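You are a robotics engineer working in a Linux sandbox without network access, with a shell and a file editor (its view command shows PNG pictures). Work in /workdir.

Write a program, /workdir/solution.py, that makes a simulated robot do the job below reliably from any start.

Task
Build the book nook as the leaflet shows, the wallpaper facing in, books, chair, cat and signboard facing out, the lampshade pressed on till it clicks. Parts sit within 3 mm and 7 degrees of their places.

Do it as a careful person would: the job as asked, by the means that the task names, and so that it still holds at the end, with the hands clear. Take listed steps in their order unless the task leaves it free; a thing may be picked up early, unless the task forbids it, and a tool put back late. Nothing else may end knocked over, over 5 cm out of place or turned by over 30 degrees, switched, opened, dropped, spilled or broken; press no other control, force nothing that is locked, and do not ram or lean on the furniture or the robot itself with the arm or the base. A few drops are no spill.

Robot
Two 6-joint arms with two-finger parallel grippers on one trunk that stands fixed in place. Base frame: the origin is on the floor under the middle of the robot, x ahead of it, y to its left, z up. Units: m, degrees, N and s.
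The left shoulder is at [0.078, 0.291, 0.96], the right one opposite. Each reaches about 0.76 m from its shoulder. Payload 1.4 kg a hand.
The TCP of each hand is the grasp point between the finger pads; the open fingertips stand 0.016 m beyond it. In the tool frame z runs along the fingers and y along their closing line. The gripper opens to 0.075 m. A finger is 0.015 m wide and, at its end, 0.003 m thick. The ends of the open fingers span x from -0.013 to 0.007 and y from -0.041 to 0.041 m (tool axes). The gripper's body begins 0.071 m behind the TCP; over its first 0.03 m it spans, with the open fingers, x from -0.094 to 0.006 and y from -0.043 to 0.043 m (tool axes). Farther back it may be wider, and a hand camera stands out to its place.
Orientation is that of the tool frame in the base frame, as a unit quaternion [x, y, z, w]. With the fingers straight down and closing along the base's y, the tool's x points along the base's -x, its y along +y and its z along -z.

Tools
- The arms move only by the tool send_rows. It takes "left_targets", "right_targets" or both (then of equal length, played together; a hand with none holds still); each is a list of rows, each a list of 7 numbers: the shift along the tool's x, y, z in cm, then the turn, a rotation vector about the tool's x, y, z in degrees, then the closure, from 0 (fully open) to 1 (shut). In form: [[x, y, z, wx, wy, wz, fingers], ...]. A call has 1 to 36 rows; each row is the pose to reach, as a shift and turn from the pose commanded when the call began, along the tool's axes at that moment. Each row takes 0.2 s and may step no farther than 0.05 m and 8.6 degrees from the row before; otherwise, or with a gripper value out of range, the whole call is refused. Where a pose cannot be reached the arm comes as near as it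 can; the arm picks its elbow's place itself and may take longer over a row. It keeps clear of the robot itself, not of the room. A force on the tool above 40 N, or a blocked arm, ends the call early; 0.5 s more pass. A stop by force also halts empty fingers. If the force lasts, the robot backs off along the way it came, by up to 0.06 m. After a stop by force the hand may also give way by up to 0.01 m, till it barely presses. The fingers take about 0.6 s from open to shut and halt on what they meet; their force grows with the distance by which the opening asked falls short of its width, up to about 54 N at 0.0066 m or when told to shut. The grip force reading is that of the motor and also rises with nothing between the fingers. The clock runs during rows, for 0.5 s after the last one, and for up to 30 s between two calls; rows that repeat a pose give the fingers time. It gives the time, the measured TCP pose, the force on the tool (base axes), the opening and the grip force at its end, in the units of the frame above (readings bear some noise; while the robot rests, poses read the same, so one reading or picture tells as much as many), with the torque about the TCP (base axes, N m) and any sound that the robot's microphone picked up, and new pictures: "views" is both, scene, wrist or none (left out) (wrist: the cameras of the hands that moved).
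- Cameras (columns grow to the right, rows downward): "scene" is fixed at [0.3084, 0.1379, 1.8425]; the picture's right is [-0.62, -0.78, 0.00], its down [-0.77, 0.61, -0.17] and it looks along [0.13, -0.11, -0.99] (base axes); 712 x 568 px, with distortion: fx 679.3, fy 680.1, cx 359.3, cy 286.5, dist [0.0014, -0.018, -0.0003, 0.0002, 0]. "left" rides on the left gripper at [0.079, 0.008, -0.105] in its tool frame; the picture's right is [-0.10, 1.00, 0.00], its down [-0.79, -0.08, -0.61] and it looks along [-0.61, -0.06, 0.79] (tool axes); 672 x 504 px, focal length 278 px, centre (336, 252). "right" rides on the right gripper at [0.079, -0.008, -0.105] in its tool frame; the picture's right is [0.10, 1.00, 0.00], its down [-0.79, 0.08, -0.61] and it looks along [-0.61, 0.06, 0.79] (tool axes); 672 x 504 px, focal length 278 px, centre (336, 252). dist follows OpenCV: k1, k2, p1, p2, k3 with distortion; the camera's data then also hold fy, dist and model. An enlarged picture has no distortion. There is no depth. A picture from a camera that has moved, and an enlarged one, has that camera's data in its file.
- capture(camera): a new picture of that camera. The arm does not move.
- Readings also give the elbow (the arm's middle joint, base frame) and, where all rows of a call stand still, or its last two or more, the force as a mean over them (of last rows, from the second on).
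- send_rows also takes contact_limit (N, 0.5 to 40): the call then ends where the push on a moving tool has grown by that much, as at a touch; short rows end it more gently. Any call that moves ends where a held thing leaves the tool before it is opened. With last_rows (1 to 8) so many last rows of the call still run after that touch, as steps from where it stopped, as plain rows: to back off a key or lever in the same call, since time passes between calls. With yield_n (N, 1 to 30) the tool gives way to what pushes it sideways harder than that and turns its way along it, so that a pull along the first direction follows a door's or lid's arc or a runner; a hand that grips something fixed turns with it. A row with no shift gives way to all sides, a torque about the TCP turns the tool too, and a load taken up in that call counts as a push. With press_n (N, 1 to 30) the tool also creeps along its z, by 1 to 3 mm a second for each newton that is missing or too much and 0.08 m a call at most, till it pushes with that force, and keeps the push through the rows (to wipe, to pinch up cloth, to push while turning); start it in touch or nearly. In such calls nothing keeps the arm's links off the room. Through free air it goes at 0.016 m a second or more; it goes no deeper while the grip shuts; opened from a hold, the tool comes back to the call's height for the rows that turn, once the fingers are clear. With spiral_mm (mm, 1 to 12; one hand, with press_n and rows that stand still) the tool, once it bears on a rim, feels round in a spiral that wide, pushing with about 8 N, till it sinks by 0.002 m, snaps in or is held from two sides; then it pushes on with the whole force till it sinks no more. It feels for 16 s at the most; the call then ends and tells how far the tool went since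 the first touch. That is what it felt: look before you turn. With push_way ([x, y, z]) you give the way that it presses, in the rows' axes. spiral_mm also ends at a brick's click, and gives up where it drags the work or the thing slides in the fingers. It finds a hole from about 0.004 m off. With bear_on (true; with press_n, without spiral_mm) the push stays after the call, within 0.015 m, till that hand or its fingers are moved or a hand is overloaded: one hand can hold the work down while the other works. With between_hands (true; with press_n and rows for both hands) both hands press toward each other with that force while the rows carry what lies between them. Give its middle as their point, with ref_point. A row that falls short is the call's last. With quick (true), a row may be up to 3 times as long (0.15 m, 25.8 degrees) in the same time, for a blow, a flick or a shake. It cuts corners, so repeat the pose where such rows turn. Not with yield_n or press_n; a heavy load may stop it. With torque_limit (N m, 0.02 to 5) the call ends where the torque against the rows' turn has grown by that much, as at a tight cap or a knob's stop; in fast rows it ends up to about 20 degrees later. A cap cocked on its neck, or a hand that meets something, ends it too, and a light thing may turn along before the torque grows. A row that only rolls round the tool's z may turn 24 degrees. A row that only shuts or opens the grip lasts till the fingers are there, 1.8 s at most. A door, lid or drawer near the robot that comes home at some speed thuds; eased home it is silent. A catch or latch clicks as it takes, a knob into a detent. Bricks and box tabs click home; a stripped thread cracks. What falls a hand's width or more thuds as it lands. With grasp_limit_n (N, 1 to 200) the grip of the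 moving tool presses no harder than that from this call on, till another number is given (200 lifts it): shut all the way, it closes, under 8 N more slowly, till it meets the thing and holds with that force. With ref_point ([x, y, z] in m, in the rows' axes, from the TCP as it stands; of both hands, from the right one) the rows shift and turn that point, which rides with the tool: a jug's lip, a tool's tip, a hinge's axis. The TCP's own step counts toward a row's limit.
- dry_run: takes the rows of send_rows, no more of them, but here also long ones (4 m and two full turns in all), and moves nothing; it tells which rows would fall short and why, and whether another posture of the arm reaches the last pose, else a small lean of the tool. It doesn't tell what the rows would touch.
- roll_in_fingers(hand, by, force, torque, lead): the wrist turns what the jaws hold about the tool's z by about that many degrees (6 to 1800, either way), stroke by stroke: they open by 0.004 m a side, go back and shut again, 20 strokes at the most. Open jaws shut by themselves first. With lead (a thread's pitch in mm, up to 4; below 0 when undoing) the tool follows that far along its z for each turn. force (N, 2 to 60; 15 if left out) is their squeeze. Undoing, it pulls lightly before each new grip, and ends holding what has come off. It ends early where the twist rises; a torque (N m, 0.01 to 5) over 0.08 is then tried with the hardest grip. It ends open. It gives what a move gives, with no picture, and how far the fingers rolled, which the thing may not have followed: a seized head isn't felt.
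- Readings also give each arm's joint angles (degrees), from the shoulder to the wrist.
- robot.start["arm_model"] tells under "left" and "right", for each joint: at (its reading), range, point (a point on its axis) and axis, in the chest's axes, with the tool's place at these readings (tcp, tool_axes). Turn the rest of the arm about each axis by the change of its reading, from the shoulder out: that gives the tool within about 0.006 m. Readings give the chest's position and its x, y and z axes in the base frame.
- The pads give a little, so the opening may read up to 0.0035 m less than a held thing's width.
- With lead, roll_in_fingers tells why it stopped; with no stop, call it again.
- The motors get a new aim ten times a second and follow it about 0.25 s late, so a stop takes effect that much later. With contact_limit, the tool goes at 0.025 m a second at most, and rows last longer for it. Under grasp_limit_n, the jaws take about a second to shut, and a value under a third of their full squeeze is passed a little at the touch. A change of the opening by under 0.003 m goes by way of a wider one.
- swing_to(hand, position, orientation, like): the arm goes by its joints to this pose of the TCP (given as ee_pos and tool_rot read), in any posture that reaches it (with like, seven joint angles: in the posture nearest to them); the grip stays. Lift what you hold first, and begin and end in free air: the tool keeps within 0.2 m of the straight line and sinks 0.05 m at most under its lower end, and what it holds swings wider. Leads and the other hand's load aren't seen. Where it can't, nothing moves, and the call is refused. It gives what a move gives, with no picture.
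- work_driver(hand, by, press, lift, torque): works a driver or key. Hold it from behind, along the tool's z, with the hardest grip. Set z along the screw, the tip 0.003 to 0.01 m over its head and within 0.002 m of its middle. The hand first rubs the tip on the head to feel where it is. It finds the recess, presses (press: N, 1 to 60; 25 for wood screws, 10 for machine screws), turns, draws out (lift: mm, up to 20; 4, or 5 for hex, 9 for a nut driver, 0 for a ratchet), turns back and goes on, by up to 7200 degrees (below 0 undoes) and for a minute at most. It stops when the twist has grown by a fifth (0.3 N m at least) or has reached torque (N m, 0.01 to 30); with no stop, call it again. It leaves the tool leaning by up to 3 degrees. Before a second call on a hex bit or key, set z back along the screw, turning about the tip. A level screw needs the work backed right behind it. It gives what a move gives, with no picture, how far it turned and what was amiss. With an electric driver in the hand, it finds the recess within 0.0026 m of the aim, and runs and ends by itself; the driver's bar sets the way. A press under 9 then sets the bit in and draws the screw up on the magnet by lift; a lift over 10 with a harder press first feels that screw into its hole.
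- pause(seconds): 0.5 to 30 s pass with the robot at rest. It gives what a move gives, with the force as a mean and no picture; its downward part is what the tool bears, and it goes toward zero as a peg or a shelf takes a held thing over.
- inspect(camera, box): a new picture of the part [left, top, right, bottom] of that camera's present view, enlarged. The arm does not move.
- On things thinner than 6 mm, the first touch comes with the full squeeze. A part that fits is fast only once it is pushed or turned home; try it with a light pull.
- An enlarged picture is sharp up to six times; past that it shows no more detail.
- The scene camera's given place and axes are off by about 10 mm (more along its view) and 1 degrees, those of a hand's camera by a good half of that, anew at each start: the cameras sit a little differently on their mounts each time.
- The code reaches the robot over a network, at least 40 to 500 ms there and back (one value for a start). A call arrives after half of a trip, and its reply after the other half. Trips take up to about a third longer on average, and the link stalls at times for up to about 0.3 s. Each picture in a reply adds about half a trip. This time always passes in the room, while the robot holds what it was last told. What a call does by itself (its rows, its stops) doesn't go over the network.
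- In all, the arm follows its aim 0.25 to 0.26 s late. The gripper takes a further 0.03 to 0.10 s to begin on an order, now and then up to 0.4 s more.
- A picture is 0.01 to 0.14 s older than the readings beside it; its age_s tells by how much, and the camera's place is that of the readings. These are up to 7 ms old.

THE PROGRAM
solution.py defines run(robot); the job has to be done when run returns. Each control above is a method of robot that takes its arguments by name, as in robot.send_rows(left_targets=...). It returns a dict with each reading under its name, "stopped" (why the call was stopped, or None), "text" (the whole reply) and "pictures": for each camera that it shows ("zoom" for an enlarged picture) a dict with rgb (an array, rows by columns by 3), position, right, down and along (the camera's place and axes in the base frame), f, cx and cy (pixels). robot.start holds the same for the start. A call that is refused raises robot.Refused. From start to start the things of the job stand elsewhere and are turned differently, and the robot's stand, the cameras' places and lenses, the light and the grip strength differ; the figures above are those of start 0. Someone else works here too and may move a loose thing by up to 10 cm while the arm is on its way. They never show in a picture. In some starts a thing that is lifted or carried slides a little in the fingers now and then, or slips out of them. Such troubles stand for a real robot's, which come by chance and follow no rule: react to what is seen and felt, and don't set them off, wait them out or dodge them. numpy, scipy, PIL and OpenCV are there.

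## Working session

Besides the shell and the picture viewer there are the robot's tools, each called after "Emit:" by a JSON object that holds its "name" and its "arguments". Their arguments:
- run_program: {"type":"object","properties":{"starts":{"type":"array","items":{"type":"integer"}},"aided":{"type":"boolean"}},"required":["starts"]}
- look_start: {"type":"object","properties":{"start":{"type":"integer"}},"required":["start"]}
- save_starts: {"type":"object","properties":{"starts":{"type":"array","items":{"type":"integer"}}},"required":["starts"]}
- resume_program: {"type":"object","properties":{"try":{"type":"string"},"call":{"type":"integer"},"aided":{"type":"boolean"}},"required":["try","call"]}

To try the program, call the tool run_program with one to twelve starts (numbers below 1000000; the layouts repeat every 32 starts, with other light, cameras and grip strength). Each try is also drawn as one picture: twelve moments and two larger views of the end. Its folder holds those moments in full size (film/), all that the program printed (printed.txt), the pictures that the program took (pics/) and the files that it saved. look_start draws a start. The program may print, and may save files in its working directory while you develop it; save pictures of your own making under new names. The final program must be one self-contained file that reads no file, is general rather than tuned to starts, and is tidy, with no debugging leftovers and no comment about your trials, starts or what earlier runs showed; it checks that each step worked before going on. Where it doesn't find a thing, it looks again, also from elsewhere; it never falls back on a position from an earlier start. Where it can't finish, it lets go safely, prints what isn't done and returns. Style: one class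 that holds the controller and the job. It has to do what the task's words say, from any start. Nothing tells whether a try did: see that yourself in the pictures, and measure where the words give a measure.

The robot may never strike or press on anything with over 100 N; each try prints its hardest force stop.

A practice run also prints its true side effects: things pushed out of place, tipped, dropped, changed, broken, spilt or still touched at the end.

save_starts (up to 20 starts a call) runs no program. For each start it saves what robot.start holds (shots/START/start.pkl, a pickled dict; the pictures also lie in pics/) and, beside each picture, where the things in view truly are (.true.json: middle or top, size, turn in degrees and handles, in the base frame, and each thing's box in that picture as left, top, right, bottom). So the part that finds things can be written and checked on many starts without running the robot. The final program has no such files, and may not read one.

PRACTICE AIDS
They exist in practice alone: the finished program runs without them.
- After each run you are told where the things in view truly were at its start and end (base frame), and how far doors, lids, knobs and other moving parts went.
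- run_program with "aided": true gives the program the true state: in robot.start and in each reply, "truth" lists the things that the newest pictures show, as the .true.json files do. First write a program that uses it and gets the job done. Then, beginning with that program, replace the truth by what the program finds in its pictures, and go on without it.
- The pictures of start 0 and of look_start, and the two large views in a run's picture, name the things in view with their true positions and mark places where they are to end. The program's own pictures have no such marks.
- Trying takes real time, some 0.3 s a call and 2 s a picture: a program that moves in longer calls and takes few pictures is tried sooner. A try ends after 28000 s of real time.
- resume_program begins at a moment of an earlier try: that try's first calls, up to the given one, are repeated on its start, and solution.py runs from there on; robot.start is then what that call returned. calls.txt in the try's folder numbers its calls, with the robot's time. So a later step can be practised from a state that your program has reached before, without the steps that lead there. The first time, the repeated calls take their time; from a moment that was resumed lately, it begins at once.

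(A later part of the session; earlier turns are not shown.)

```bash
cd /workdir; cat src/kit.py src/belief.py
```

```text
# ---------------------------------------------------------------- the kit, in mm; the front of a part is its -y

TABLE_Z = 0.74
PLY, SLOT, TAB, PEG, BOARD, SHELF = 4.9, 5.4, 9.0, 5.0, 14.0, 29.7
MAT, OAK, BIRCH, CHAR, CUT = (125, 150, 120), (210, 150, 85), (215, 170, 115), (35, 25, 20), (75, 55, 45)
BRASS, WALNUT, OCHRE, BLACK = (125, 100, 25), (80, 55, 42), (160, 110, 35), (30, 30, 30)


def peg(x, y, z, paint=(190, 150, 100)):
    return lathe([(2.5, z), (2.5, z + 2.7), (1.9, z + 4.1), (0.8, z + 4.9)], paint, (x, y), 12)


def coat(ground, axis, side, *areas, rest=None):
    """Paint with convex areas of other colours on the faces that look to this side of an axis."""
    def paint(points, normals):
        colour = np.tile(np.array(ground, float), (len(points), 1))
        flat = np.delete(points, axis, axis=1)
        for line, shade in areas:
            way, to = np.diff(line, axis=0), flat[:, None] - line[:-1]
            colour[(way[:, 0] * to[..., 1] >= way[:, 1] * to[..., 0]).all(1)] = shade
        away = normals[:, axis] * side < 0.5
        colour[away] = ground if rest is None else rest(normals[away])
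        return colour
    return paint


def plywood(ground=(150, 115, 70), *areas):
    return coat(ground, 1, -1, *areas, rest=lambda n: np.where(n[:, 1:2] > 0.5, (150, 115, 70), CUT))


def plate(outline, paint):
    return Solid([(x, y, z) for x, z in outline for y in (-PLY / 2, PLY / 2)], paint)


def mirrored(outline):
    return [(side * x, z) for x, z in outline for side in (-1, 1)]


def tab(x, width, z=0.0, length=-TAB):
    end = z + length
    half = [(width / 2, z), (width / 2, end - math.copysign(1.3, length)), (width / 2 - 1.3, end)]
    return plate(np.array(mirrored(half)) + (x, 0), plywood())


def rounded(width, low, high, radius):
    corners = ((1, high - radius), (-1, high - radius), (-1, low + radius), (1, low + radius))
    line = [(side * (width / 2 - radius) + radius * math.cos(a), z + radius * math.sin(a))
            for k, (side, z) in enumerate(corners) for a in (k + np.arange(5) / 4) * math.pi / 2]
    return np.array(line + line[:1])


def cushion(xs, ys, zs, radius=3.1):
    a = np.radians([0, 30, 60, 90])
    ways = np.array([(math.cos(u) * math.cos(v), math.sin(u) * math.cos(v), math.sin(v)) for u in a for v in a])
    return Solid(np.concatenate([(x, y, z) + radius * (ways - 1) * (i, j, k) for x, i in zip(xs, (-1, 1))
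                                 for y, j in zip(ys, (-1, 1)) for z, k in zip(zs, (-1, 1))]), OCHRE)


def tube(path, radius, paint):
    ball = radius * unit(np.array([way for way in np.ndindex(3, 3, 3) if way != (1, 1, 1)]) - 1.0)
    return [Solid(np.r_[ball + (a[0], 0, a[1]), ball + (b[0], 0, b[1])], paint) for a, b in zip(path, path[1:])]


def board(length, width, colour, areas=(), pegs=()):
    """A floor plate or rack: a dark cut edge over a paler base."""
    xs, ys = (-length / 2, length / 2), (-width / 2, width / 2)
    top = box(xs, ys, (-10, 0), coat(colour, 2, 1, *areas, rest=lambda n: CHAR))
    solids = [top, box(xs, ys, (-BOARD, -10), UNKNOWN, False)] + [peg(x, y, 0) for x, y in pegs]
    return Shape(solids, *([marks([line for line, _ in areas], 2, 0, 1)] if areas else []))


def floor_shape():
    red = (185, 70, 58)
    rug = [(ellipse(7, -10, 46 - inset, 36 - inset), colour) for inset, colour in
           ((0, red), (4.1, (245, 220, 160)), (5.8, red), (9.5, (85, 105, 105)), (12.4, red))]
    slots = [(x, 60, 20.9, SLOT) for x in (-40, 40)] + [(x, y, SLOT, 20.9) for x in (-75, 75) for y in (-35, 35)]
    slots += [(-50, -46, 16.9, SLOT), (20, -60, 12.9, SLOT), (56, -60, 12.9, SLOT)]
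    pegs = [(-56, 43), (-20, 43), (56, 42), (10, 14), (30, 14), (-28, -8), (20, -28)]
    return board(170, 140, OAK, rug + [(rectangle(*slot), CHAR) for slot in slots], pegs)


def shelf_shape(colour, pegs):
    books = rectangle(0, 17.05, 51, 19.9)
    case = box((-28, 28), (-9.95, 9.95), (0, SHELF), coat(colour, 1, -1, (books, UNKNOWN)))
    return Shape([case] + [peg(x, 0, SHELF) for x in pegs], marks([books], 1, -9.95, -1))


def turned(colour, *profiles, top=None, sides=24):
    return Shape([lathe(profile, colour, sides=sides) for profile in profiles] + ([top] if top else []))


def chair_shape():
    return Shape([box((-18.1, 18.1), (-15, 15), (0, 5.5), (60, 42, 30)), cushion((-17, 17), (8.2, 16.1), (5.5, 42)),
                  cushion((-12.1, 12.1), (-16, 9.2), (5.5, 16)), cushion((-19.1, -12.1), (-15, 12.3), (5.5, 25.2)),
                  cushion((12.1, 19.1), (-15, 12.3), (5.5, 25.2))])


def plant_shape():
    return Shape([lathe([(6.75, 0), (8.4, 11.2), (7.5, 11.9)], (105, 60, 38)),
                  lathe([(6, 12), (8.3, 15.6), (8.3, 19.1), (7.2, 21.2), (3.5, 24.3)], (80, 120, 60), sides=16)])


def teapot_shape():
    china = (160, 158, 150)
    belly = lathe([(6.8, 0), (8.45, 5), (8, 9.9), (5, 13.5), (2, 16.1)], china)
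    return Shape([belly] + tube([(-7, 4), (-11.8, 5), (-11.8, 11), (-6, 12)], 1, china)
                 + tube([(7, 5), (11, 7), (12.7, 12.2)], 1.3, china))


def wall_shape(width, tabs, paper, frame, inner, top_tabs=(-45, 45)):
    areas = [(rectangle(0, 17, width + 2, 36), (65, 45, 25)), frame, inner]
    solids = [plate(rectangle(0, 60, width, 120), plywood(paper, *areas))]
    solids += [tab(x, 20) for x in (-tabs, tabs)] + [tab(x, 14, 120, 8) for x in top_tabs]
    return Shape(solids, marks([[(-width / 2, 35), (width / 2, 35)], frame[0], inner[0]], 1, -PLY / 2, -1))


def sign_shape():
    ink, lines = (38, 32, 42), [rounded(96 - 2 * inset, inset, 26 - inset, 4.2 - inset / 2) for inset in (1.45, 2.5)]
    face = plate(rounded(96, 0, 26, 4.2), plywood(ink, (lines[0], (130, 110, 70)), (lines[1], ink)))
    return Shape([face, tab(0, 30)], marks(lines, 1, -PLY / 2, -1))


def railing_shape():
    paint = plywood((125, 102, 65))
    bars = [(0, 2.6, 56, 5.2), (0, 23.6, 56, 5)] + [(x, 13.15, 5, 15.9) for x in (-13, 0, 13)]
    bars += [(x, 13.15, 4.5, 15.9) for x in (-25.75, 25.75)]
    return Shape([plate(rectangle(*bar), paint) for bar in bars] + [tab(x, 12) for x in (-18, 18)])


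def cat_shape():
    belly = np.maximum(ellipse(0, 8, 5.1, 9), (-9, 0))
    paint = plywood((150, 92, 35), (belly, (150, 138, 112)))
    body = mirrored([(11.9, 0), (13.5, 8.2), (12.9, 13.9), (10.5, 20), (6.2, 24.5)])
    head = mirrored([(6.2, 24.5), (8.3, 27), (8.9, 29.8), (8.2, 35.9), (3.2, 37.3)])
    ears = [[(8.2 * side, 35.9), (8 * side, 41.9), (3.2 * side, 37.3)] for side in (-1, 1)]
    return Shape([plate(outline, paint) for outline in [body, head] + ears] + [tab(0, 16)],
                 marks([belly[np.r_[-10:0, 1:43]]], 1, -PLY / 2, -1))


def beam_shape():
    slots = [rectangle(x, 0, 5.5, 15.2) for x in (-75, 75)] + [rectangle(0, 0, 31, 5.5)]
    paint = coat((125, 90, 70), 2, 1, *[(slot, UNKNOWN) for slot in slots], rest=lambda n: (60, 42, 32))
    return Shape([box((-85, 85), (-12, 12), (0, 8.8), paint)], marks(slots, 2, 8.8, 1))


class Grip:
    """Where the pads take a part, how wide it is there, and the hand's headings in the part's frame (None: any)."""

    def __init__(self, point, width, headings=None):
        self.point, self.width, self.headings = np.array(point, float) * MM, width * MM, headings


ALONG, ACROSS = (0, 180), (90, -90)


class Kind:
    """A thing of the kit: its shape and grips, and its seat (x, y, z, turn) on the floor plate or another part.

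    Symmetry is how many of its turns look the same, 0 for a round part.
    """

    def __init__(self, name, shape, grips=(), base=None, seat=(0, 0, 0, 0), symmetry=1, depth=PEG):
        self.name, self.shape, self.grips, self.base, self.symmetry = name, shape, grips, base, symmetry
        self.seat, self.depth = upright(*np.array(seat[:3]) * MM, seat[3] * RAD), depth * MM


def kit():
    """The floor plate, the two racks and then the parts in the leaflet's order."""
    shelf_grips = [Grip((0, 0, 19), 20, ALONG), Grip((0, 0, 19), 56, ACROSS)]
    wall_grips, beam_grips = [Grip((0, 0, 104), PLY, ALONG)], [Grip((0, 0, 9), 24, ALONG)]
    lamp = turned(BRASS, [(9.8, 0), (9.8, 5.4), (4.45, 9)], [(4.45, 9), (4.45, 29.7)],
                  [(4.45, 29.7), (5.95, 34), (5.95, 47.5), (4.45, 52)], [(4.45, 52), (4.45, 61.3)],
                  top=peg(0, 0, 61.3, BRASS))
    shade = turned((185, 160, 115), [(13.7, 0), (13.3, 5), (9.2, 19.1)], sides=32)
    stool = turned((50, 90, 85), [(9.2, 0), (10.55, 12), (8, 15)])
    leg = turned(WALNUT, [(9.9, 0), (9.9, 5.6), (4.45, 9.1)], [(4.45, 9.1), (4.45, 11.3)],
                 [(4.45, 11.3), (6.5, 13.7), (6.5, 22.8)], top=peg(0, 0, 22.8))
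    disc = turned((190, 145, 95), [(16.2, 0), (17, 8.2)], top=peg(0, 0, 8.2), sides=32)
    window = wall_shape(144, 40, (125, 115, 85), (rectangle(33, 77, 46, 62), (40, 30, 22)),
                        (rectangle(33, 77, 40.4, 56.4), (80, 100, 115)), ())
    picture = wall_shape(125, 35, (35, 70, 45), (rectangle(-6.5, 78.8, 40, 42.5), (130, 85, 30)),
                         (rectangle(-6.5, 78.8, 34.6, 37.1), (130, 120, 95)))
    clock = wall_shape(125, 35, (125, 50, 42), (ellipse(0, 82, 16, 16), (45, 35, 25)),
                       (ellipse(0, 82, 13.6, 13.6), (175, 175, 160)))
    beam = beam_shape()
    return [
        Kind("floor", floor_shape()),
        Kind("wall rack", board(160, 120, BIRCH)),
        Kind("small rack", board(260, 50, BIRCH)),
        Kind("red shelf", shelf_shape((125, 45, 40), (-18, 18)), shelf_grips, "floor", (-38, 43, 0, 0)),
        Kind("green shelf", shelf_shape((45, 85, 50), (-18, 18)), shelf_grips, "red shelf", (0, 0, SHELF, 0)),
        Kind("blue shelf", shelf_shape((45, 60, 100), (0,)), shelf_grips, "green shelf", (0, 0, SHELF, 0)),
        Kind("pot plant", plant_shape(), [Grip((0, 0, 13), 16.8)], "blue shelf", (0, 0, SHELF, 0), 0),
        Kind("lamp stand", lamp, [Grip((0, 0, 39), 11.9)], "floor", (56, 42, 0, 0), 0),
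        Kind("lampshade", shade, [Grip((0, 0, 9), 27)], "lamp stand", (0, 0, 61.3, 0), 0),
        Kind("armchair", chair_shape(), [Grip((0, 0, 16), 38.2, ACROSS), Grip((0, 12.15, 33), 7.9, ALONG)],
             "floor", (20, 14, 0, 0)),
        Kind("footstool", stool, [Grip((0, 0, 11), 21.1)], "floor", (20, -28, 0, 0), 0),
        Kind("table leg", leg, [Grip((0, 0, 18), 13)], "floor", (-28, -8, 0, 0), 0),
        Kind("table disc", disc, [Grip((0, 0, 9), 34)], "table leg", (0, 0, 22.8, 0), 0),
        Kind("teapot", teapot_shape(), [Grip((0, 0, 10), 16.9, (-30, 0, 30, 150, 180, 210))], "table disc",
             (0, 0, 8.2, 0)),
        Kind("railing", railing_shape(), [Grip((0, 0, 17), PLY, ALONG)], "floor", (38, -60, 0, 0), depth=TAB),
        Kind("cat", cat_shape(), [Grip((0, 0, 24), PLY, ALONG)], "floor", (-50, -46, 0, 0), depth=TAB),
        Kind("window wall", window, wall_grips, "floor", (0, 60, 0, 0), depth=TAB),
        Kind("picture wall", picture, wall_grips, "floor", (-75, 0, 0, 90), depth=TAB),
        Kind("clock wall", clock, wall_grips, "floor", (75, 0, 0, -90), depth=TAB),
        Kind("back beam", beam, beam_grips, "floor", (0, 45, 120, 0), 2, 8),
        Kind("front beam", beam, beam_grips, "floor", (0, -45, 120, 0), 2, 8),
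        Kind("signboard", sign_shape(), [Grip((0, 0, 15), PLY, ALONG)], "front beam", (0, 0, 8.8, 0), depth=TAB),
    ]


RACKED = {"clock wall": ("wall rack", 0, -42), "picture wall": ("wall rack", 0, 0), "window wall": ("wall rack", 0, 42),
          "signboard": ("small rack", -70, 0), "railing": ("small rack", 35.5, 0), "cat": ("small rack", 107.5, 0)}
TABLE = Body(Shape([box((0, 1100), (-700, 900), (700, TABLE_Z / MM), MAT, False)]), np.eye(4))


# ---------------------------------------------------------------- what is known of the places

def slight(T):
    """Shift and rotation vector of a pose that is nearly none."""
    return np.array([*T[:3, 3], (T[2, 1] - T[1, 2]) / 2, (T[0, 2] - T[2, 0]) / 2, (T[1, 0] - T[0, 1]) / 2])


def spread(level, height, tilt, yaw):
    """Six deviations from millimetres and degrees."""
    return np.array([level * MM, level * MM, height * MM, tilt * RAD, tilt * RAD, yaw * RAD])


class Belief:
    """One Kalman filter over the errors of the arms, the cameras and the things' poses, in named blocks."""

    def __init__(self):
        self.blocks, self.mean, self.covariance = {}, np.zeros(0), np.zeros((0, 0))

    def __getitem__(self, key):
        return self.mean[self.blocks[key]]

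    def reset(self, key, deviations):
        if key not in self.blocks:
            self.blocks[key] = slice(len(self.mean), len(self.mean) + len(deviations))
            self.mean = np.pad(self.mean, (0, len(deviations)))
            self.covariance = np.pad(self.covariance, (0, len(deviations)))
        self.fade(key, np.zeros(len(deviations)), deviations)

    def fade(self, key, kept, deviations):
        """Keeps these shares of a block's values and adds new errors of these sizes."""
        block = self.blocks[key]
        self.mean[block] *= kept
        self.covariance[block] *= np.reshape(kept, (-1, 1))
        self.covariance[:, block] *= kept
        self.covariance[block, block] += np.diag(np.square(deviations))

    def linear(self, function, keys):
        """A pose that depends on these blocks, and its derivative in its own frame."""
        T = function()
        back, slope = inv(T), np.zeros((6, len(self.mean)))
        for key in set(keys):
            for i in range(self.blocks[key].start, self.blocks[key].stop):
                self.mean[i] += 1e-5
                slope[:, i] = slight(back @ function()) / 1e-5
                self.mean[i] -= 1e-5
        return T, slope

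    def variance(self, slope):
        return slope @ self.covariance @ slope.T

    def replace(self, key, slope):
        """Makes a block the error of a pose with this derivative."""
        block, cross, own = self.blocks[key], slope @ self.covariance, self.variance(slope)
        self.mean[block] = 0
        self.covariance[block], self.covariance[:, block] = cross, cross.T
        self.covariance[block, block] = own

    def learn(self, slope, information, pull):
        """Takes in a measurement, given as its information matrix and that matrix times its value."""
        cross = self.covariance @ slope.T
        gain = cross @ np.linalg.inv(np.eye(len(slope)) + information @ slope @ cross)
        self.mean += gain @ pull
        self.covariance -= gain @ information @ cross.T
        self.covariance = (self.covariance + self.covariance.T) / 2


class Thing:
    """A thing of the kit where it is believed to be: on the table, on another thing or in a hand."""

    def __init__(self, kind, belief):
        self.kind, self.name, self.shape, self.belief = kind, kind.name, kind.shape, belief
        self.parent, self.local, self.seated = None, None, False
        belief.reset(self.name, np.ones(6))

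    @property
    def keys(self):
        return [self.name] + (self.parent.keys if self.parent else [])

    @property
    def relative(self):
        return self.local @ from_vector(self.belief[self.name])

    @property
    def pose(self):
        return self.parent.pose @ self.relative if self.parent else self.relative

    @property
    def body(self):
        return Body(self.shape, self.pose, self.name)

    def put(self, parent, local, deviations):
        """Starts afresh from a pose in the parent's frame."""
        self.parent, self.local = parent, local
        self.belief.reset(self.name, deviations)

    def hand_over(self, parent):
        """Changes the parent, and keeps the pose and all that is known of it."""
        local, slope = self.belief.linear(lambda: inv(parent.pose) @ self.pose if parent else self.pose,
                                          self.keys + (parent.keys if parent else []))
        self.parent, self.local = parent, local
        self.belief.replace(self.name, slope)

    def loosen(self, deviations):
        self.belief.fade(self.name, np.ones(6), deviations)
```

```bash
cd /workdir; cat src/arm.py src/room.py
```

```text
# ---------------------------------------------------------------- the arms

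SHOULDER, UPPER, FOREARM, FOREARM_RISE, WRIST = 0.02, 0.264, 0.245, 0.06, 0.0737
HAND = np.array([0.044, 0, 0.1666])
OPEN = 0.075
PAD = np.array([-0.0015, 0, 0.011])
ROW = np.array([100, 100, 100, 1 / RAD, 1 / RAD, 1 / RAD])


def finger_shape(gap):
    """The two fingers as the hand's camera sees them, in the tool frame."""
    levels = [(16, -5.6, -0.4, 2.2), (-9.5, -27.3, 0.2, 6.9), (-42, -59.6, 2.9, 20.2)]
    rings = [np.array([(x, gap / MM / 2 + y, z) for x in (back, 6.5) for y in ys]) for z, back, *ys in levels]
    shape = Shape([Solid(np.r_[a, b] * (1, side, 1), BLACK) for side in (-1, 1) for a, b in zip(rings, rings[1:])])
    real = shape.edges[:, :2, 2].max(1) - np.minimum(shape.edges[:, :2, 2].min(1), 0) > 5 * MM
    shape.edges, shape.crease = shape.edges[real], np.zeros(real.sum(), bool)
    return shape


PALM = Shape([box((-97, 8), (-66, 66), (-88, -43), BLACK, False),
              lathe([(30, -197), (30, -88)], UNKNOWN, (-44, 0), 8, False),
              box((-125, -15), (-30, 30), (-197, -137), UNKNOWN, False)])


class Arm:
    """One arm: its kinematics, its readings, the pose it was told and the pose it is believed to have."""

    def __init__(self, robot, side, belief):
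        self.robot, self.side, self.belief = robot, side, belief
        left = side == "left"
        self.signs = np.array([-1, 1, 1, 1, -1, -1.0]) if left else np.ones(6)
        self.base = np.array([0.06, 0.3 if left else -0.3, 0.96])
        ends = np.array(robot.start["arm_model"][side]["range"]).T
        self.limits = np.sort([self.own_angles(end) for end in ends], axis=0)
        self.keys = [side + " joints", side + " slop"]
        self.eye_keys = self.keys + [side + " eye"]
        self.forget()
        self.angles = self.own_angles(robot.start[side + "_joint angles"])
        self.aim = self.forward(self.angles)
        self.slack, self.closure, self.load, self.adrift = np.zeros(3), 0.0, None, False
        self.lag, self.friction = np.zeros(6), np.array([0.2, 0.55, 0.55, 0.35, 0.2, 0.2]) * RAD
        self.note(robot.start)
        self.lens, self.balance = View(robot.start["pictures"][side]), np.zeros(3)
        self.mount = inv(self.forward(self.angles)) @ self.lens.given

    def forget(self):
        """Back to what is known beforehand of the joints' offsets, sag and backlash and of the camera's mount."""
        self.belief.reset(self.side + " joints", np.r_[np.full(6, 2 * RAD), np.full(3, 0.03), np.full(3, 0.15 * RAD),
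                                                       np.full(3, 0.5 * MM)])
        self.belief.reset(self.side + " slop", np.full(6, 0.12 * RAD))
        self.belief.reset(self.side + " eye", spread(6, 6, 0.6, 0.6))

    def own_angles(self, reading):
        return (np.array(reading)[[0, 1, 3, 4, 5, 6]] - (0, 0, 0, 0, 90, 0)) * RAD * self.signs

    def forward(self, q):
        pitches = np.cumsum(q[1:4])
        s, c = np.sin(pitches), np.cos(pitches)
        out = SHOULDER + UPPER * s[0] + FOREARM * s[1] - FOREARM_RISE * c[1] + WRIST * s[2]
        up = UPPER * c[0] + FOREARM * c[1] + FOREARM_RISE * s[1] + WRIST * c[2]
        T = turn(2, q[0]) @ turn(1, pitches[2]) @ turn(0, q[4]) @ turn(2, q[5])
        T[:3, 3] = self.base + (out * math.cos(q[0]), out * math.sin(q[0]), up) + T[:3, :3] @ HAND
        return T

    def solve(self, poses):
        """Joint angles for one or many poses, and the room that is left: to the joints' ends and to full stretch."""
        R = poses[..., :3, :3]
        wrist = poses[..., :3, 3] - R @ HAND - self.base
        azimuth = np.arctan2(wrist[..., 1], wrist[..., 0])
        c, s = np.cos(azimuth)[..., None], np.sin(azimuth)[..., None]
        out, side = c * R[..., 0, :] + s * R[..., 1, :], c * R[..., 1, :] - s * R[..., 0, :]
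        pitch = np.arctan2(out[..., 2], R[..., 2, 2]) % (2 * math.pi)
        r = np.hypot(wrist[..., 0], wrist[..., 1]) - SHOULDER - WRIST * np.sin(pitch)
        h = wrist[..., 2] - WRIST * np.cos(pitch)
        lower = math.hypot(FOREARM, FOREARM_RISE)
        bend = np.arccos(np.clip((r * r + h * h - UPPER ** 2 - lower ** 2) / (2 * UPPER * lower), -1, 1))
        shoulder = np.arctan2(r, h) - np.arctan2(lower * np.sin(bend), UPPER + lower * np.cos(bend))
        elbow = bend + math.atan2(FOREARM_RISE, FOREARM)
        q = np.stack([azimuth, shoulder, elbow, pitch - shoulder - elbow, -np.arcsin(np.clip(side[..., 2], -1, 1)),
                      np.arctan2(side[..., 0], side[..., 1])], -1)
        return q, np.minimum(q - self.limits[0], self.limits[1] - q).min(-1), UPPER + lower - np.hypot(r, h)

    def error(self, q):
        """How far the links stand from the motors' readings, by the joints' offsets and their sag."""
        values = self.belief[self.side + " joints"]
        fore = q[..., 1] + q[..., 2]
        wrist = 0.1 * np.sin(fore + q[..., 3])
        elbow = wrist + 1.6 * (FOREARM * np.sin(fore) - FOREARM_RISE * np.cos(fore))
        none = np.zeros_like(fore)
        sag = np.stack([none, elbow + 0.69 * np.sin(q[..., 1]), elbow, wrist, none, none], -1)
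        return values[:6] + sag * np.r_[0, values[6:9], 0, 0]

    @property
    def pose(self):
        values = self.belief[self.side + " joints"]
        q = self.angles + self.error(self.angles) + self.belief[self.side + " slop"]
        q[[0, 4, 5]] += values[9:12] * self.slack
        T = self.forward(q)
        T[:3, 3] += values[12:]
        return T

    @property
    def camera(self):
        return self.pose @ self.mount @ from_vector(self.belief[self.side + " eye"])

    @property
    def bodies(self):
        at = self.pose
        return [Body(finger_shape(self.gap), at), Body(PALM, at)]

    def motor_angles(self, poses):
        """The readings at which the tool truly has these poses."""
        q = self.solve(poses)[0]
        return q - self.error(q - self.error(q))

    def note(self, reply):
        """Takes the readings of a reply; the tool's place makes the joint angles finer."""
        self.reply, self.gap = reply, reply[self.side + "_finger_gap"]
        coarse = self.own_angles(reply[self.side + "_joint angles"])
        tool = pose(Rotation.from_quat(reply[self.side + "_tool_rot"]).as_matrix(), reply[self.side + "_ee_pos"])

        def misses(q):
            return np.r_[(q - coarse) / (0.05 * RAD), slight(inv(tool) @ self.forward(q)) / spread(0.1, 0.1, 0.06, 0.06)]

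        slope = np.array([(misses(coarse + 1e-5 * way) - misses(coarse)) / 1e-5 for way in np.eye(6)]).T
        self.take_angles(coarse - np.linalg.lstsq(slope, misses(coarse), rcond=None)[0])

    def take_angles(self, angles):
        step, self.angles = angles - self.angles, angles
        self.slack = np.clip(self.slack + step[[0, 4, 5]] / (0.1 * RAD), -1, 1)
        kept = np.exp(-np.abs(step) / (2 * RAD) - min(0.1, np.abs(step).max() / (2 * RAD)))
        self.belief.fade(self.side + " slop", kept, 0.12 * RAD * np.sqrt(1 - kept ** 2))

    def send(self, aims, closure=None, **options):
        """Plays rows to these poses, which are given as the motors read them."""
        self.closure = self.closure if closure is None else closure
        for first in range(0, len(aims), 36):
            rows = [[*(to_vector(inv(self.aim) @ aim) * ROW).tolist(), self.closure] for aim in aims[first:first + 36]]
            self.note(self.robot.send_rows(**{self.side + "_targets": rows}, **options))
            self.aim = aims[first + len(rows) - 1]
            if self.reply["stopped"] or "press_n" in options:
                self.aim, self.adrift = self.forward(self.angles + self.lag), True
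                break
        return self.reply

    def glide(self, aim, step=0.03, **options):
        """Moves the aim along a straight line."""
        way = to_vector(inv(self.aim) @ aim)
        count = max(1, math.ceil(max(np.linalg.norm(way[:3]) / step, np.linalg.norm(way[3:]) / (7 * RAD))))
        return self.send([blend(self.aim, aim, (k + 1) / count) for k in range(count)], **options)

    def swing(self, aim):
        self.note(self.robot.swing_to(hand=self.side, position=aim[:3, 3].tolist(),
                                      orientation=Rotation.from_matrix(aim[:3, :3]).as_quat().tolist()))
        self.aim, self.adrift = aim, False

    def aim_for(self, target, coming_from):
        """The aim that leaves the tool truly at the target: each joint is told to go on by its friction."""
        q = self.motor_angles(target)
        way = np.clip((q - coming_from) / (0.12 * RAD), -1, 1)
        return self.forward(q + self.lag + self.friction * way)

    def learn_lag(self, coming_from):
        """After a move through free air, the joints that went far tell how much they trail their aim."""
        way = self.angles - coming_from
        miss = (self.solve(self.aim)[0] - self.angles - self.lag - self.friction * np.sign(way))
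        miss = np.where(np.abs(way) > 0.5 * RAD, np.clip(miss, -RAD, RAD), 0)
        self.lag += 0.5 * miss
        self.friction = np.maximum(self.friction + 0.2 * miss * np.sign(way), 0.05 * RAD)

    def go(self, target, step=0.02, **options):
        """A straight move through free air to a true pose."""
        start = self.angles
        self.glide(self.aim_for(target, start), step, **options)
        if not self.reply["stopped"]:
            self.learn_lag(start)

    def follow(self, corners, **options):
        """Goes along a way of states, slowly at its ends and with a halt at each corner."""
        states = []
        for a, b in zip(corners, corners[1:]):
            count = math.ceil(max(np.linalg.norm((b - a)[:3]) / 0.026, np.linalg.norm((b - a)[3:]) / (5.2 * RAD))) + 1
            share = np.arange(1, count + 1) / count
            states += list(a + (b - a) * (share - 0.35 * np.sin(2 * math.pi * share) / (2 * math.pi))[:, None])
        angles = self.motor_angles(poses_of(states))
        before = np.r_[[self.angles], angles][max(0, len(angles) - 3)]
        aims = [self.forward(q + self.lag) for q in angles[:-1]] + [self.aim_for(poses_of(states[-1]), before)]
        rows, last = [], self.aim
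        for aim in aims:
            way = to_vector(inv(last) @ aim)
            count = math.ceil(max(np.linalg.norm(way[:3]) / 0.045, np.linalg.norm(way[3:]) / (8.3 * RAD), 1e-6))
            rows += [blend(last, aim, (k + 1) / count) for k in range(count)]
            last = aim
        if not self.send(rows, **options)["stopped"]:
            self.learn_lag(before)

    def set_gap(self, gap, **options):
        return self.send([self.aim], float(np.clip(1 - gap / OPEN, 0, 1)), **options)

    def inspect(self, box):
        picture = self.robot.inspect(camera=self.side, box=box)["pictures"]["zoom"]
        self.take_angles(self.solve(View(picture).given @ inv(self.mount))[0])
        return picture


class SceneCamera:
    """The fixed camera."""

    def __init__(self, robot, belief):
        self.robot, self.belief, self.eye_keys = robot, belief, ["scene eye"]
        self.lens = View(robot.start["pictures"]["scene"])
        self.balance = np.zeros(3)
        belief.reset("scene eye", spread(10, 16, 1, 1))

    @property
    def camera(self):
        return self.lens.given @ from_vector(self.belief["scene eye"])

    def inspect(self, box):
        return self.robot.inspect(camera="scene", box=box)["pictures"]["zoom"]


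# ---------------------------------------------------------------- free room and ways through it

MARGINS = np.array([1.5, 3, 5, 8, 12, 18, 26, 38]) * MM
CELL, MAP_CORNER, MAP_SIZE = 1.5 * MM, np.array([0.05, -0.78]), (680, 1100)


def grid(*ranges, pitch=8.0):
    """Points on the outside of a box, given in mm."""
    ticks = [np.linspace(a, b, int(math.ceil((b - a) / pitch)) + 1) for a, b in ranges]
    points = np.stack(np.meshgrid(*ticks), -1).reshape(-1, 3)
    return points[((points == points.min(0)) | (points == points.max(0))).any(1)] * MM


def finger_cloud(gap):
    slices = []
    for z in np.r_[16:-10:-4, -12:-52:-7]:
        back, thick = np.interp(-z, (-16, 0, 40, 50), (-6, -18, -60, -95)), np.interp(-z, (-16, 10, 50), (3, 7.5, 24))
        slices.append(grid((back, 7), (gap / MM / 2, gap / MM / 2 + thick), (z, z), pitch=5 if z > -10 else 9))
    return np.concatenate([part * (1, side, 1) for part in slices for side in (-1, 1)])


def palm_cloud(gap):
    wide, around = gap / MM / 2 + 28, np.arange(40) * math.pi / 20
    wrist = [np.c_[r * np.cos(around) - 44, r * np.sin(around), np.full(40, z)] * MM
             for r, z in ((30, -110), (45, -137), (80, -140), (70, -195))]
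    return np.concatenate([grid((-97, 7), (-wide, wide), (-50, -50), pitch=9), grid((-97, 7), (-48, 48), (-88, -62), pitch=13),
                           grid((7, 67), (-10, 10), (-122, -108), pitch=14),
                           grid((67, 95), (-22, 22), (-122, -99), pitch=10), *wrist])


def shape_cloud(shape):
    """Points along the edges of a shape, some 5 mm apart."""
    ends = np.concatenate([solid.edges[:, :2] for solid in shape.solids])
    points = np.concatenate([np.linspace(a, b, int(np.linalg.norm(b - a) / (5 * MM)) + 2) for a, b in ends] + [shape.points])
    return points[np.unique(np.round(points / (4 * MM)), axis=0, return_index=True)[1]]


class Room:
    """Maps of how high the things reach, each grown by one of the margins."""

    def __init__(self, bodies, ground=0.0):
        pieces = [apply(body.pose, solid.points) for body in bodies for solid in body.shape.solids]
        pieces = [(points[:, 2].max(), cv2.convexHull(np.int32(np.round((points[:, 1::-1] - MAP_CORNER[::-1]) / CELL * 8))))
                  for points in pieces if points[:, 2].max() > ground]
        self.maps, self.top = [], max([ground] + [top for top, _ in pieces])
        for margin in MARGINS:
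            heights = np.full(MAP_SIZE, round((ground + margin) * 1e4), np.int16)
            for top, outline in sorted(pieces, key=lambda piece: piece[0]):
                cv2.fillConvexPoly(heights, outline, round((top + margin) * 1e4), shift=3)
                cv2.polylines(heights, [outline], True, round((top + margin) * 1e4), round(2 * margin / CELL), shift=3)
            self.maps.append(heights.ravel())

    def clearance(self, poses, cloud):
        """For each pose, the widest margin by which these points, carried by it, keep clear."""
        result = np.zeros(len(poses))
        for first in range(0, len(poses), 100):
            some = np.float32(poses[first:first + 100])
            points = some[:, :3, :3] @ np.float32(cloud.T) + some[:, :3, 3:]
            i, j = (np.clip(np.int32((points[:, k] - MAP_CORNER[k]) / CELL + 0.5), 0, MAP_SIZE[k] - 1) for k in (0, 1))
            cells, heights, clear = i * MAP_SIZE[1] + j, points[:, 2] * 1e4, np.arange(len(some))
            for margin, tops in zip(MARGINS, self.maps):
                clear = clear[(heights[clear] > tops[cells[clear]]).all(1)]
                result[first + clear] = margin
        return result


def poses_of(states):
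    """Tool poses from rows of x, y, z, heading and lean."""
    x, y, z, heading, lean = np.moveaxis(np.asarray(states, float), -1, 0)
    ch, sh, cl, sl, none = np.cos(heading), np.sin(heading), np.cos(lean), np.sin(lean), 0 * x
    rows = [(-ch * cl, -sh, ch * sl, x), (-sh * cl, ch, sh * sl, y), (-sl, none, -cl, z), (none, none, none, none + 1)]
    return np.stack([np.stack(row, -1) for row in rows], -2)


def state_of(T, arm):
    """The reverse, with the heading counted the way that this arm's wrist can turn."""
    azimuth = math.atan2(*(T[1::-1, 3] - arm.base[1::-1]))
    return np.r_[T[:3, 3], azimuth + wrap(math.atan2(-T[0, 1], T[1, 1]) - azimuth), math.atan2(-T[2, 0], -T[2, 2])]


STATE_SCALE = np.array([1, 1, 1, 0.12, 0.2])


def find_way(arm, room, cloud, start, goal):
    """Corners of a way for the tool between two states, as far from all things as can be had; None if there is none."""
    random = np.random.default_rng(0)
    ends = np.array([start, goal])
    own = room.clearance(poses_of(ends), cloud)
    _, own_joints, own_stretch = arm.solve(poses_of(ends))

    def free(states, margin):
        poses = poses_of(states)
        _, joints, stretch = arm.solve(poses)
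        away = np.linalg.norm((states[:, None] - ends) * STATE_SCALE, axis=2)
        wanted = np.minimum(margin, (0.6 * own + 0.25 * away).min(1))
        wanted = np.r_[0, MARGINS][np.searchsorted(MARGINS, wanted, side="right")]
        good = (joints > min(3 * RAD, own_joints.min() - 0.5 * RAD)) & (stretch > min(4 * MM, own_stretch.min() - MM))
        good[good] = room.clearance(poses[good], cloud) >= wanted[good]
        return good

    def along(a, b):
        return np.linspace(a, b, int(np.linalg.norm((b - a) * STATE_SCALE) / (7 * MM)) + 2)

    for margin, count in ((38 * MM, 40), (26 * MM, 80), (18 * MM, 150), (12 * MM, 200), (8 * MM, 250), (5 * MM, 300)):
        above = [end + (0, 0, rise, 0, 0) for end in ends for rise in (0.015, 0.04, 0.08, 0.13)]
        near = ends[random.integers(2, size=4 * count)] + random.normal(size=(4 * count, 5)) * (0.08, 0.08, 0, 0.15, 0.1)
        between = start + random.random((4 * count, 1)) * (goal - start)
        between += random.normal(size=(4 * count, 5)) * (0.07, 0.07, 0, 0.3, 0.2)
        drawn = random.permutation(np.r_[near, between])
        drawn[:, 2] += random.random(len(drawn)) ** 2 * 0.2
        nodes = np.r_[above, drawn]
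        nodes = np.r_[ends, nodes[free(nodes, margin)][:count]]
        lengths = np.linalg.norm((nodes[:, None] - nodes) * STATE_SCALE, axis=2) + 0.04
        checked = set()
        for _ in range(2 * count):
            before = dijkstra(lengths, indices=0, return_predecessors=True)[1]
            if before[1] < 0:
                break
            way = [1]
            while way[0]:
                way.insert(0, before[way[0]])
            for a, b in zip(way, way[1:]):
                if (a, b) not in checked and not free(along(nodes[a], nodes[b]), margin).all():
                    lengths[a, b] = lengths[b, a] = 0
                    break
                checked.add((a, b))
            else:
                return nodes[way]
    return None
```

```bash
cd /workdir; cat src/eyes.py src/job.py exp/dbg.py exp/e7.py mk.sh
```

```text
# ---------------------------------------------------------------- looking

def in_line(eye, target, bodies):
    """The bodies that may stand before or right behind the target, seen from the eye."""
    def cone(body):
        to = apply(body.pose, (body.shape.low + body.shape.high) / 2) - eye
        radius, distance = np.linalg.norm(body.shape.high - body.shape.low) / 2, np.linalg.norm(to)
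        return to / distance, math.asin(radius / distance) if radius < distance else math.pi

    way, width = cone(target)
    return [body for body in bodies for other, wide in [cone(body)]
            if math.acos(np.clip(way @ other, -1, 1)) < width + wide + 0.02]


def blur_of(view, body, covariance):
    """By how many pixels a body with this uncertainty may stand off its expected place."""
    root = np.linalg.cholesky(covariance)
    corners = view.project(apply(body.pose, body.shape.corners))
    seen = view.inside(corners, -150) | ~view.inside(corners, -150).any()
    shifts = [view.project(apply(body.pose @ from_vector(0.1 * v), body.shape.corners)) - corners for v in root.T]
    return float(np.median(10 * np.sqrt(np.square(shifts).sum((0, 2)))[seen]))


def with_model_error(fit, eye, body):
    """A fit's evidence and pull, weakened by what the drawn shape may differ from the real one."""
    size = np.linalg.norm(body.shape.high - body.shape.low) / 2
    sight = apply(inv(body.pose), eye)
    error = np.diag(np.r_[np.full(3, 0.1 * MM), np.full(3, 0.12 * MM / size)] ** 2)
    error[:3, :3] += np.outer(sight, sight) * (0.12 * MM / size) ** 2
    weaken = np.linalg.inv(np.eye(6) + fit.evidence @ error)
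    return weaken @ fit.evidence, weaken @ (fit.evidence + fit.prior) @ fit.vector


# ---------------------------------------------------------------- the job

class Trouble(Exception):
    """A step did not go as planned."""


class BookNook:
    def __init__(self, robot):
        self.robot, self.belief = robot, Belief()
        self.arms = [Arm(robot, side, self.belief) for side in ("left", "right")]
        self.scene = SceneCamera(robot, self.belief)
        self.things = {kind.name: Thing(kind, self.belief) for kind in kit()}
        self.floor, self.parts = self.things["floor"], list(self.things.values())[3:]
        self.clouds = {thing.name: shape_cloud(thing.shape) for thing in self.things.values()}
        self.furniture = []

    # ------------------------------------------------------------ seeing

    def bodies(self, without=()):
        return [thing.body for thing in self.things.values()
                if thing.local is not None and thing not in without] + self.furniture

    def picture(self, eye, points, rim=12):
        """A new view that is enlarged to these points."""
        eye.lens.pose = eye.camera
        pixels = eye.lens.project(points)
        low, high = np.maximum(pixels.min(0) - rim, 0), np.minimum(pixels.max(0) + rim, eye.lens.size)
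        half = np.clip(((high - low) / eye.lens.size).max(), 1 / 5, 1) * eye.lens.size / 2
        middle = np.clip((low + high) / 2, half, eye.lens.size - half)
        picture = eye.inspect([int(v) for v in np.r_[middle - half, middle + half]])
        return View(picture, eye.camera, eye.balance)

    def expected(self, eye, thing):
        """Derivative and covariance of a thing's pose as this camera sees it."""
        _, slope = self.belief.linear(lambda: inv(eye.camera) @ thing.pose, eye.eye_keys + thing.keys)
        return slope, self.belief.variance(slope) + np.diag(spread(0.1, 0.1, 0.05, 0.05) ** 2)

    def fit(self, eye, view, thing, more=np.zeros(6)):
        """Lays a thing onto a view, within what is known of its place and this much more."""
        view.pose, body = eye.camera, thing.body
        prior = self.expected(eye, thing)[1] + np.diag(np.square(more))
        others = self.bodies([thing]) + [part for arm in self.arms for part in arm.bodies]
        fit = Fit([body], [(view, in_line(view.eye, body, others) + [TABLE])], body.pose, prior, 450)
        return fit.search(int(np.clip(3 * blur_of(view, body, prior), 6, 90)))

    def accept(self, eye, view, thing, fit):
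        self.belief.learn(self.expected(eye, thing)[0], *with_model_error(fit, view.eye, thing.body))

    def see(self, eye, view, thing, *wider, enough=0.6):
        """Finds a thing in a view and learns from it. If it is not where expected, the wider spreads are tried."""
        best, used = self.fit(eye, view, thing), np.zeros(6)
        for more in wider:
            if best.support < 0.8:
                fit = self.fit(eye, view, thing, more)
                if fit.support > best.support + 0.08:
                    best, used = fit, more
        if best.support < enough or best.count < 25:
            return False
        thing.loosen(used)
        self.accept(eye, view, thing, best)
        return True

    def outline(self, eye, *things):
        """Points that a picture must take in to show these things wherever they may be."""
        points = []
        for thing in things:
            slack = 2.5 * np.sqrt(np.diag(self.expected(eye, thing)[1])[:3].max()) + 2 * MM
            middle = (thing.shape.low + thing.shape.high) / 2
            points.append(apply(thing.pose, thing.shape.corners + slack * np.sign(thing.shape.corners - middle)))
        return np.concatenate(points)

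    def see_fingers(self, arm):
        """Finds where the hand's camera truly sits from the open fingers in its picture."""
        body = arm.bodies[0]
        view = self.picture(arm, apply(body.pose, grid((-10, 10), (-55, 55), (-35, 28), pitch=200)))
        slope = self.belief.linear(lambda: inv(arm.camera) @ arm.pose, arm.eye_keys)[1]
        prior = self.belief.variance(slope) + np.diag(spread(0.3, 0.3, 0.1, 0.1) ** 2)
        fit = Fit([body], [(view, [])], body.pose, prior).search(60)
        if fit.support > 0.6:
            weaken = np.linalg.inv(np.eye(6) + fit.evidence @ np.diag(spread(0.5, 0.5, 1.5, 1.5) ** 2))
            self.belief.learn(slope, weaken @ fit.evidence, weaken @ (fit.evidence + fit.prior) @ fit.vector)
        return fit.support > 0.6

    # ------------------------------------------------------------ moving

    def hand_cloud(self, arm, gap):
        cloud = [finger_cloud(gap), palm_cloud(gap)]
        if arm.load:
            cloud.append(apply(arm.load.relative, self.clouds[arm.load.name]))
        return np.concatenate(cloud)

    def travel(self, arm, target, gap=None):
        """Takes the hand and its load to a pose in free air."""
        if arm.adrift:
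            arm.swing(arm.forward(arm.angles + arm.lag))
        cloud = self.hand_cloud(arm, arm.gap if gap is None else max(gap, arm.gap))
        way = find_way(arm, Room(self.bodies([arm.load]), TABLE_Z), cloud, state_of(arm.pose, arm), state_of(target, arm))
        if way is None:
            raise Trouble("there is no free way for the hand")
        arm.follow(way, closure=None if gap is None else 1 - gap / OPEN)

    def rest_pose(self, arm):
        side = np.sign(arm.base[1])
        return tool_pose((0.24, 0.52 * side, 0.99), 0.6 * side, 0.15)

    def park(self, arm):
        if np.linalg.norm(arm.pose[:3, 3] - self.rest_pose(arm)[:3, 3]) > 0.04:
            self.travel(arm, self.rest_pose(arm))

    def calibrate(self, arm):
        """Learns the arm's errors from views of the floor plate out of very different postures."""
        random, middle = np.random.default_rng(1), self.floor.pose[:3, 3]
        states = np.r_[middle, math.atan2(*(middle - arm.base)[1::-1]), 0] + random.uniform(
            (-0.22, -0.22, 0.08, -1.8, -0.3), (0.06, 0.22, 0.24, 1.8, 0.7), (3000, 5))
        poses = poses_of(states)
        q, joints, stretch = arm.solve(poses)
        sight = np.einsum("nji,nj->ni", (poses @ arm.mount)[:, :3, :3], middle - (poses @ arm.mount)[:, :3, 3])
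        good = ((joints > 8 * RAD) & (stretch > 15 * MM) & (np.linalg.norm(sight, axis=1) < 0.3)
                & (np.abs(sight[:, 0]) < 0.55 * sight[:, 2]) & (sight[:, 1] < -0.2 * sight[:, 2])
                & (sight[:, 1] > -0.6 * sight[:, 2]))
        good[good] = Room(self.bodies(), TABLE_Z + 0.03).clearance(poses[good], self.hand_cloud(arm, OPEN)) > 0.03
        poses, q, chosen = poses[good], q[good], []
        for _ in range(6):
            apart = np.linalg.norm((q[:, None] - q[chosen]) * (3, 2, 1.5, 1.5, 1.5, 0.7), axis=2).min(1, initial=9)
            chosen.append(int(np.argmax(apart)))
        for k in sorted(chosen, key=lambda k: q[k, 5]):
            self.travel(arm, poses[k], OPEN)
            self.see(arm, self.picture(arm, self.outline(arm, self.floor)), self.floor)

import time, pickle
LOG=open('log.txt','w')
SC=np.array([1e3,1e3,1e3,1/RAD,1/RAD,1/RAD])
def log(*a):
    LOG.write(' '.join(np.array2string(x,precision=2,suppress_small=True,max_line_width=200) if isinstance(x,np.ndarray) else f'{x:.3g}' if isinstance(x,float) else str(x) for x in a)+'\n'); LOG.flush()
def overlay(view,targets,others=()):
    im=(255*(view.rgb[:,:,::-1]/255)**0.75).astype(np.uint8)
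    for b in targets:
        _,px,_,_=visible_edges(view,[b],[o for o in others if o is not b],1500)
        for u in np.round(px).astype(int): im[u[1],u[0]]=(255,255,0)
    return im
NPIC=[0]
def clock(job): return max(a.reply['clock'] for a in job.arms)
_picture=BookNook.picture
def picture(self,eye,*a,**k):
    v=_picture(self,eye,*a,**k); NPIC[0]+=1; v.n=NPIC[0]; v.drawn=[]; return v
BookNook.picture=picture
_fit=BookNook.fit
def fit(self,eye,view,thing,*a,**k):
    t=time.process_time(); f=_fit(self,eye,view,thing,*a,**k)
    log(f'    fit p{getattr(view,"n",0)} {getattr(eye,"side","scene")} {thing.name} sup {f.support:.2f} n {f.count} d',f.vector*SC,'sd',np.sqrt(np.diag(np.linalg.inv(f.prior)))*SC,f'{time.process_time()-t:.1f}s')
    if hasattr(view,'n') and f.count>12:
        b=Body(thing.shape,f.motion@thing.pose); _,px,_,_=visible_edges(view,[b],f.sights[0][1],1200); view.drawn.append(px)
        im=(255*(view.rgb[:,:,::-1]/255)**0.75).astype(np.uint8)
        for i,px in enumerate(view.drawn):
            for u in np.round(px).astype(int): im[u[1],u[0]]=[(255,255,0),(255,0,255),(0,255,255),(0,255,0)][i%4]
        cv2.imwrite(f'p{view.n:03d}.jpg',im,[1,92])
    return f
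BookNook.fit=fit
def from_truth(job,truth):
    shelves=iter(['red shelf','green shelf','blue shelf']); beams=iter(['back beam','front beam'])
    for t in truth:
        n=t['name'][6:]; n={'bookshelf':lambda:next(shelves),'roof beam':lambda:next(beams)}.get(n,lambda:n)()
        if n in job.things and n not in RACKED:
            job.things[n].put(None,upright(*t['centre'][:2],TABLE_Z+(.014 if n=='floor' else 0),t['yaw']*RAD),spread(1 if n=='floor' else 2,.4 if n=='floor' else .05,.02,2 if job.things[n].kind.symmetry else .02))
        if n in('picture wall','railing'):
            r,x,y=RACKED[n]; job.things[r].put(None,upright(*t['centre'][:2],TABLE_Z+.014,t['yaw']*RAD)@shift(-x*MM,-y*MM),spread(2,.3,.02,1))
    for n,(r,x,y) in RACKED.items(): job.things[n].put(job.things[r],shift(x*MM,y*MM),spread(.4,.2,.4,.3))
def save(job,name):
    S=dict(b=(job.belief.blocks,job.belief.mean,job.belief.covariance),n=NPIC[0],
      things={n:(getattr(t.parent,'name',getattr(t.parent,'side',None)),t.local,t.seated) for n,t in job.things.items()},
      arms=[dict({k:v for k,v in vars(a).items() if k not in('robot','belief','reply','lens','load')},load=a.load.name if a.load else None) for a in job.arms],
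      scene=(job.scene.lens.given,job.scene.balance),extra={k:v for k,v in vars(job).items() if k in KEEP})
    pickle.dump(S,open(name,'wb'))
KEEP=('furniture','table')
def load(job,name):
    S=pickle.load(open(name,'rb')); job.belief.blocks,job.belief.mean,job.belief.covariance=S['b']; NPIC[0]=S['n']; par=dict(job.things,**{a.side:a for a in job.arms})
    for n,(p,l,s) in S['things'].items(): t=job.things[n]; t.parent=par.get(p); t.local=l; t.seated=s
    for a,d in zip(job.arms,S['arms']): vars(a).update(d); a.load=job.things.get(a.load)
    job.scene.lens.given,job.scene.balance=S['scene']; vars(job).update(S['extra'])
def run(robot):
    job=BookNook(robot); from_truth(job,robot.start['truth']); L,R=job.arms
    for arm in job.arms: arm.swing(job.rest_pose(arm))
    for arm in (R,):
        log('fingers',job.see_fingers(arm),job.belief[arm.side+' eye']*SC)
        job.calibrate(arm); log(job.belief[arm.side+' joints'][:6]/RAD,job.belief[arm.side+' joints'][6:9],job.belief[arm.side+' joints'][9:12]/RAD,job.belief[arm.side+' eye']*SC,'lag',arm.lag/RAD,arm.friction/RAD,clock(job))
    arm=R
    for name,width in (('footstool',21),('table leg',13)):
        part=job.things[name]; grip=part.kind.grips[0]; c=part.pose[:3,3]
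        G=tool_pose(c+grip.point,math.atan2(*(c-arm.base)[1::-1]),25*RAD)@shift(*-PAD)
        job.travel(arm,shift(z=.04)@G,grip.width+.018); log('hover',to_vector(inv(shift(z=.04)@G)@arm.pose)*SC)
        job.see(arm,job.picture(arm,job.outline(arm,part)),part,spread(5,0,0,0))
        for _ in range(3):
            G[:3,3]=part.pose[:3,3]+grip.point-G[:3,:3]@PAD
            arm.go(G,.01); job.see(arm,job.picture(arm,job.outline(arm,part)),part)
            G[:3,3]=part.pose[:3,3]+grip.point-G[:3,:3]@PAD; e=arm.pose[:3,3]-G[:3,3]; log('at grasp',e*1e3)
            if np.abs(e).max()<.0015: break
        before=inv(arm.pose)@part.pose
        arm.set_gap(0,grasp_limit_n=20); log('gap',arm.gap,arm.reply[arm.side+'_gripper_force'])
        part.hand_over(arm); arm.load=part; part.loosen(np.r_[.0004,.002,.0003,.02,.02,0.001])
        arm.go(shift(z=.03)@G,.01); job.see(arm,job.picture(arm,job.outline(arm,part)),part,spread(3,3,6,0)); log('in hand',to_vector(inv(before)@part.relative)*SC,arm.gap)
        seat=job.floor.pose@part.kind.seat; c=seat[:3,3]
        h=math.atan2(*(c-arm.base)[1::-1])
        def want(z,off=(0,0)):
            T=tool_pose(c,h,25*RAD); P=T@part.relative; seat=job.floor.pose@part.kind.seat
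            axis=np.cross(P[:3,2],UP); T[:3,:3]=cv2.Rodrigues(axis)[0]@T[:3,:3]; P=T@part.relative
            T[:3,3]+=seat[:3,3]+(*off,z)-P[:3,3]; return T
        def miss(): 
            seat=job.floor.pose@part.kind.seat; return np.r_[apply(turn(2,-h),part.pose[:3,3]-seat[:3,3])*1e3,tilt_of(part.pose)/RAD]
        def look(tag):
            v=job.picture(arm,job.outline(arm,part),110); job.see(arm,v,job.floor,spread(20,0,0,5)); job.see(arm,v,part,spread(2,2,6,0)); log(tag,miss(),np.array(arm.reply[arm.side+'_force']),round(clock(job)))
        job.travel(arm,want(.03)); look('over')
        way=(arm.pose[:3,:3].T@-UP).tolist()
        for off in [(0,0),(.0025,0),(0,.0025),(0,0)]:
            off=apply(turn(2,h),(*off,0))[:2]
            arm.go(want(.009,off),.007); look('near')
            arm.send([arm.aim]*3,press_n=8,spiral_mm=4,push_way=way); log([l for l in arm.reply['text'].split('\n') if not l.startswith(('left','right','chest'))]); look('spiral')
            arm.glide(shift(z=.03)@arm.aim,.006); arm.swing(arm.aim_for(want(.03),arm.angles)); look('up')
        arm.go(want(.009),.007); look('near'); arm.glide(shift(z=-.022)@arm.aim,.004); look('pushed')
        arm.set_gap(grip.width+.012); part.hand_over(job.floor); arm.load=None; arm.glide(shift(z=.06)@arm.aim,.01); look('left')
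#!/bin/bash
cat src/geom.py src/vision.py src/kit.py src/belief.py src/arm.py $(ls src/room.py src/eyes.py src/plan.py src/job.py 2>/dev/null) $(for e in "$@"; do echo exp/$e.py; done) > solution.py; python3 -m py_compile solution.py; date
```

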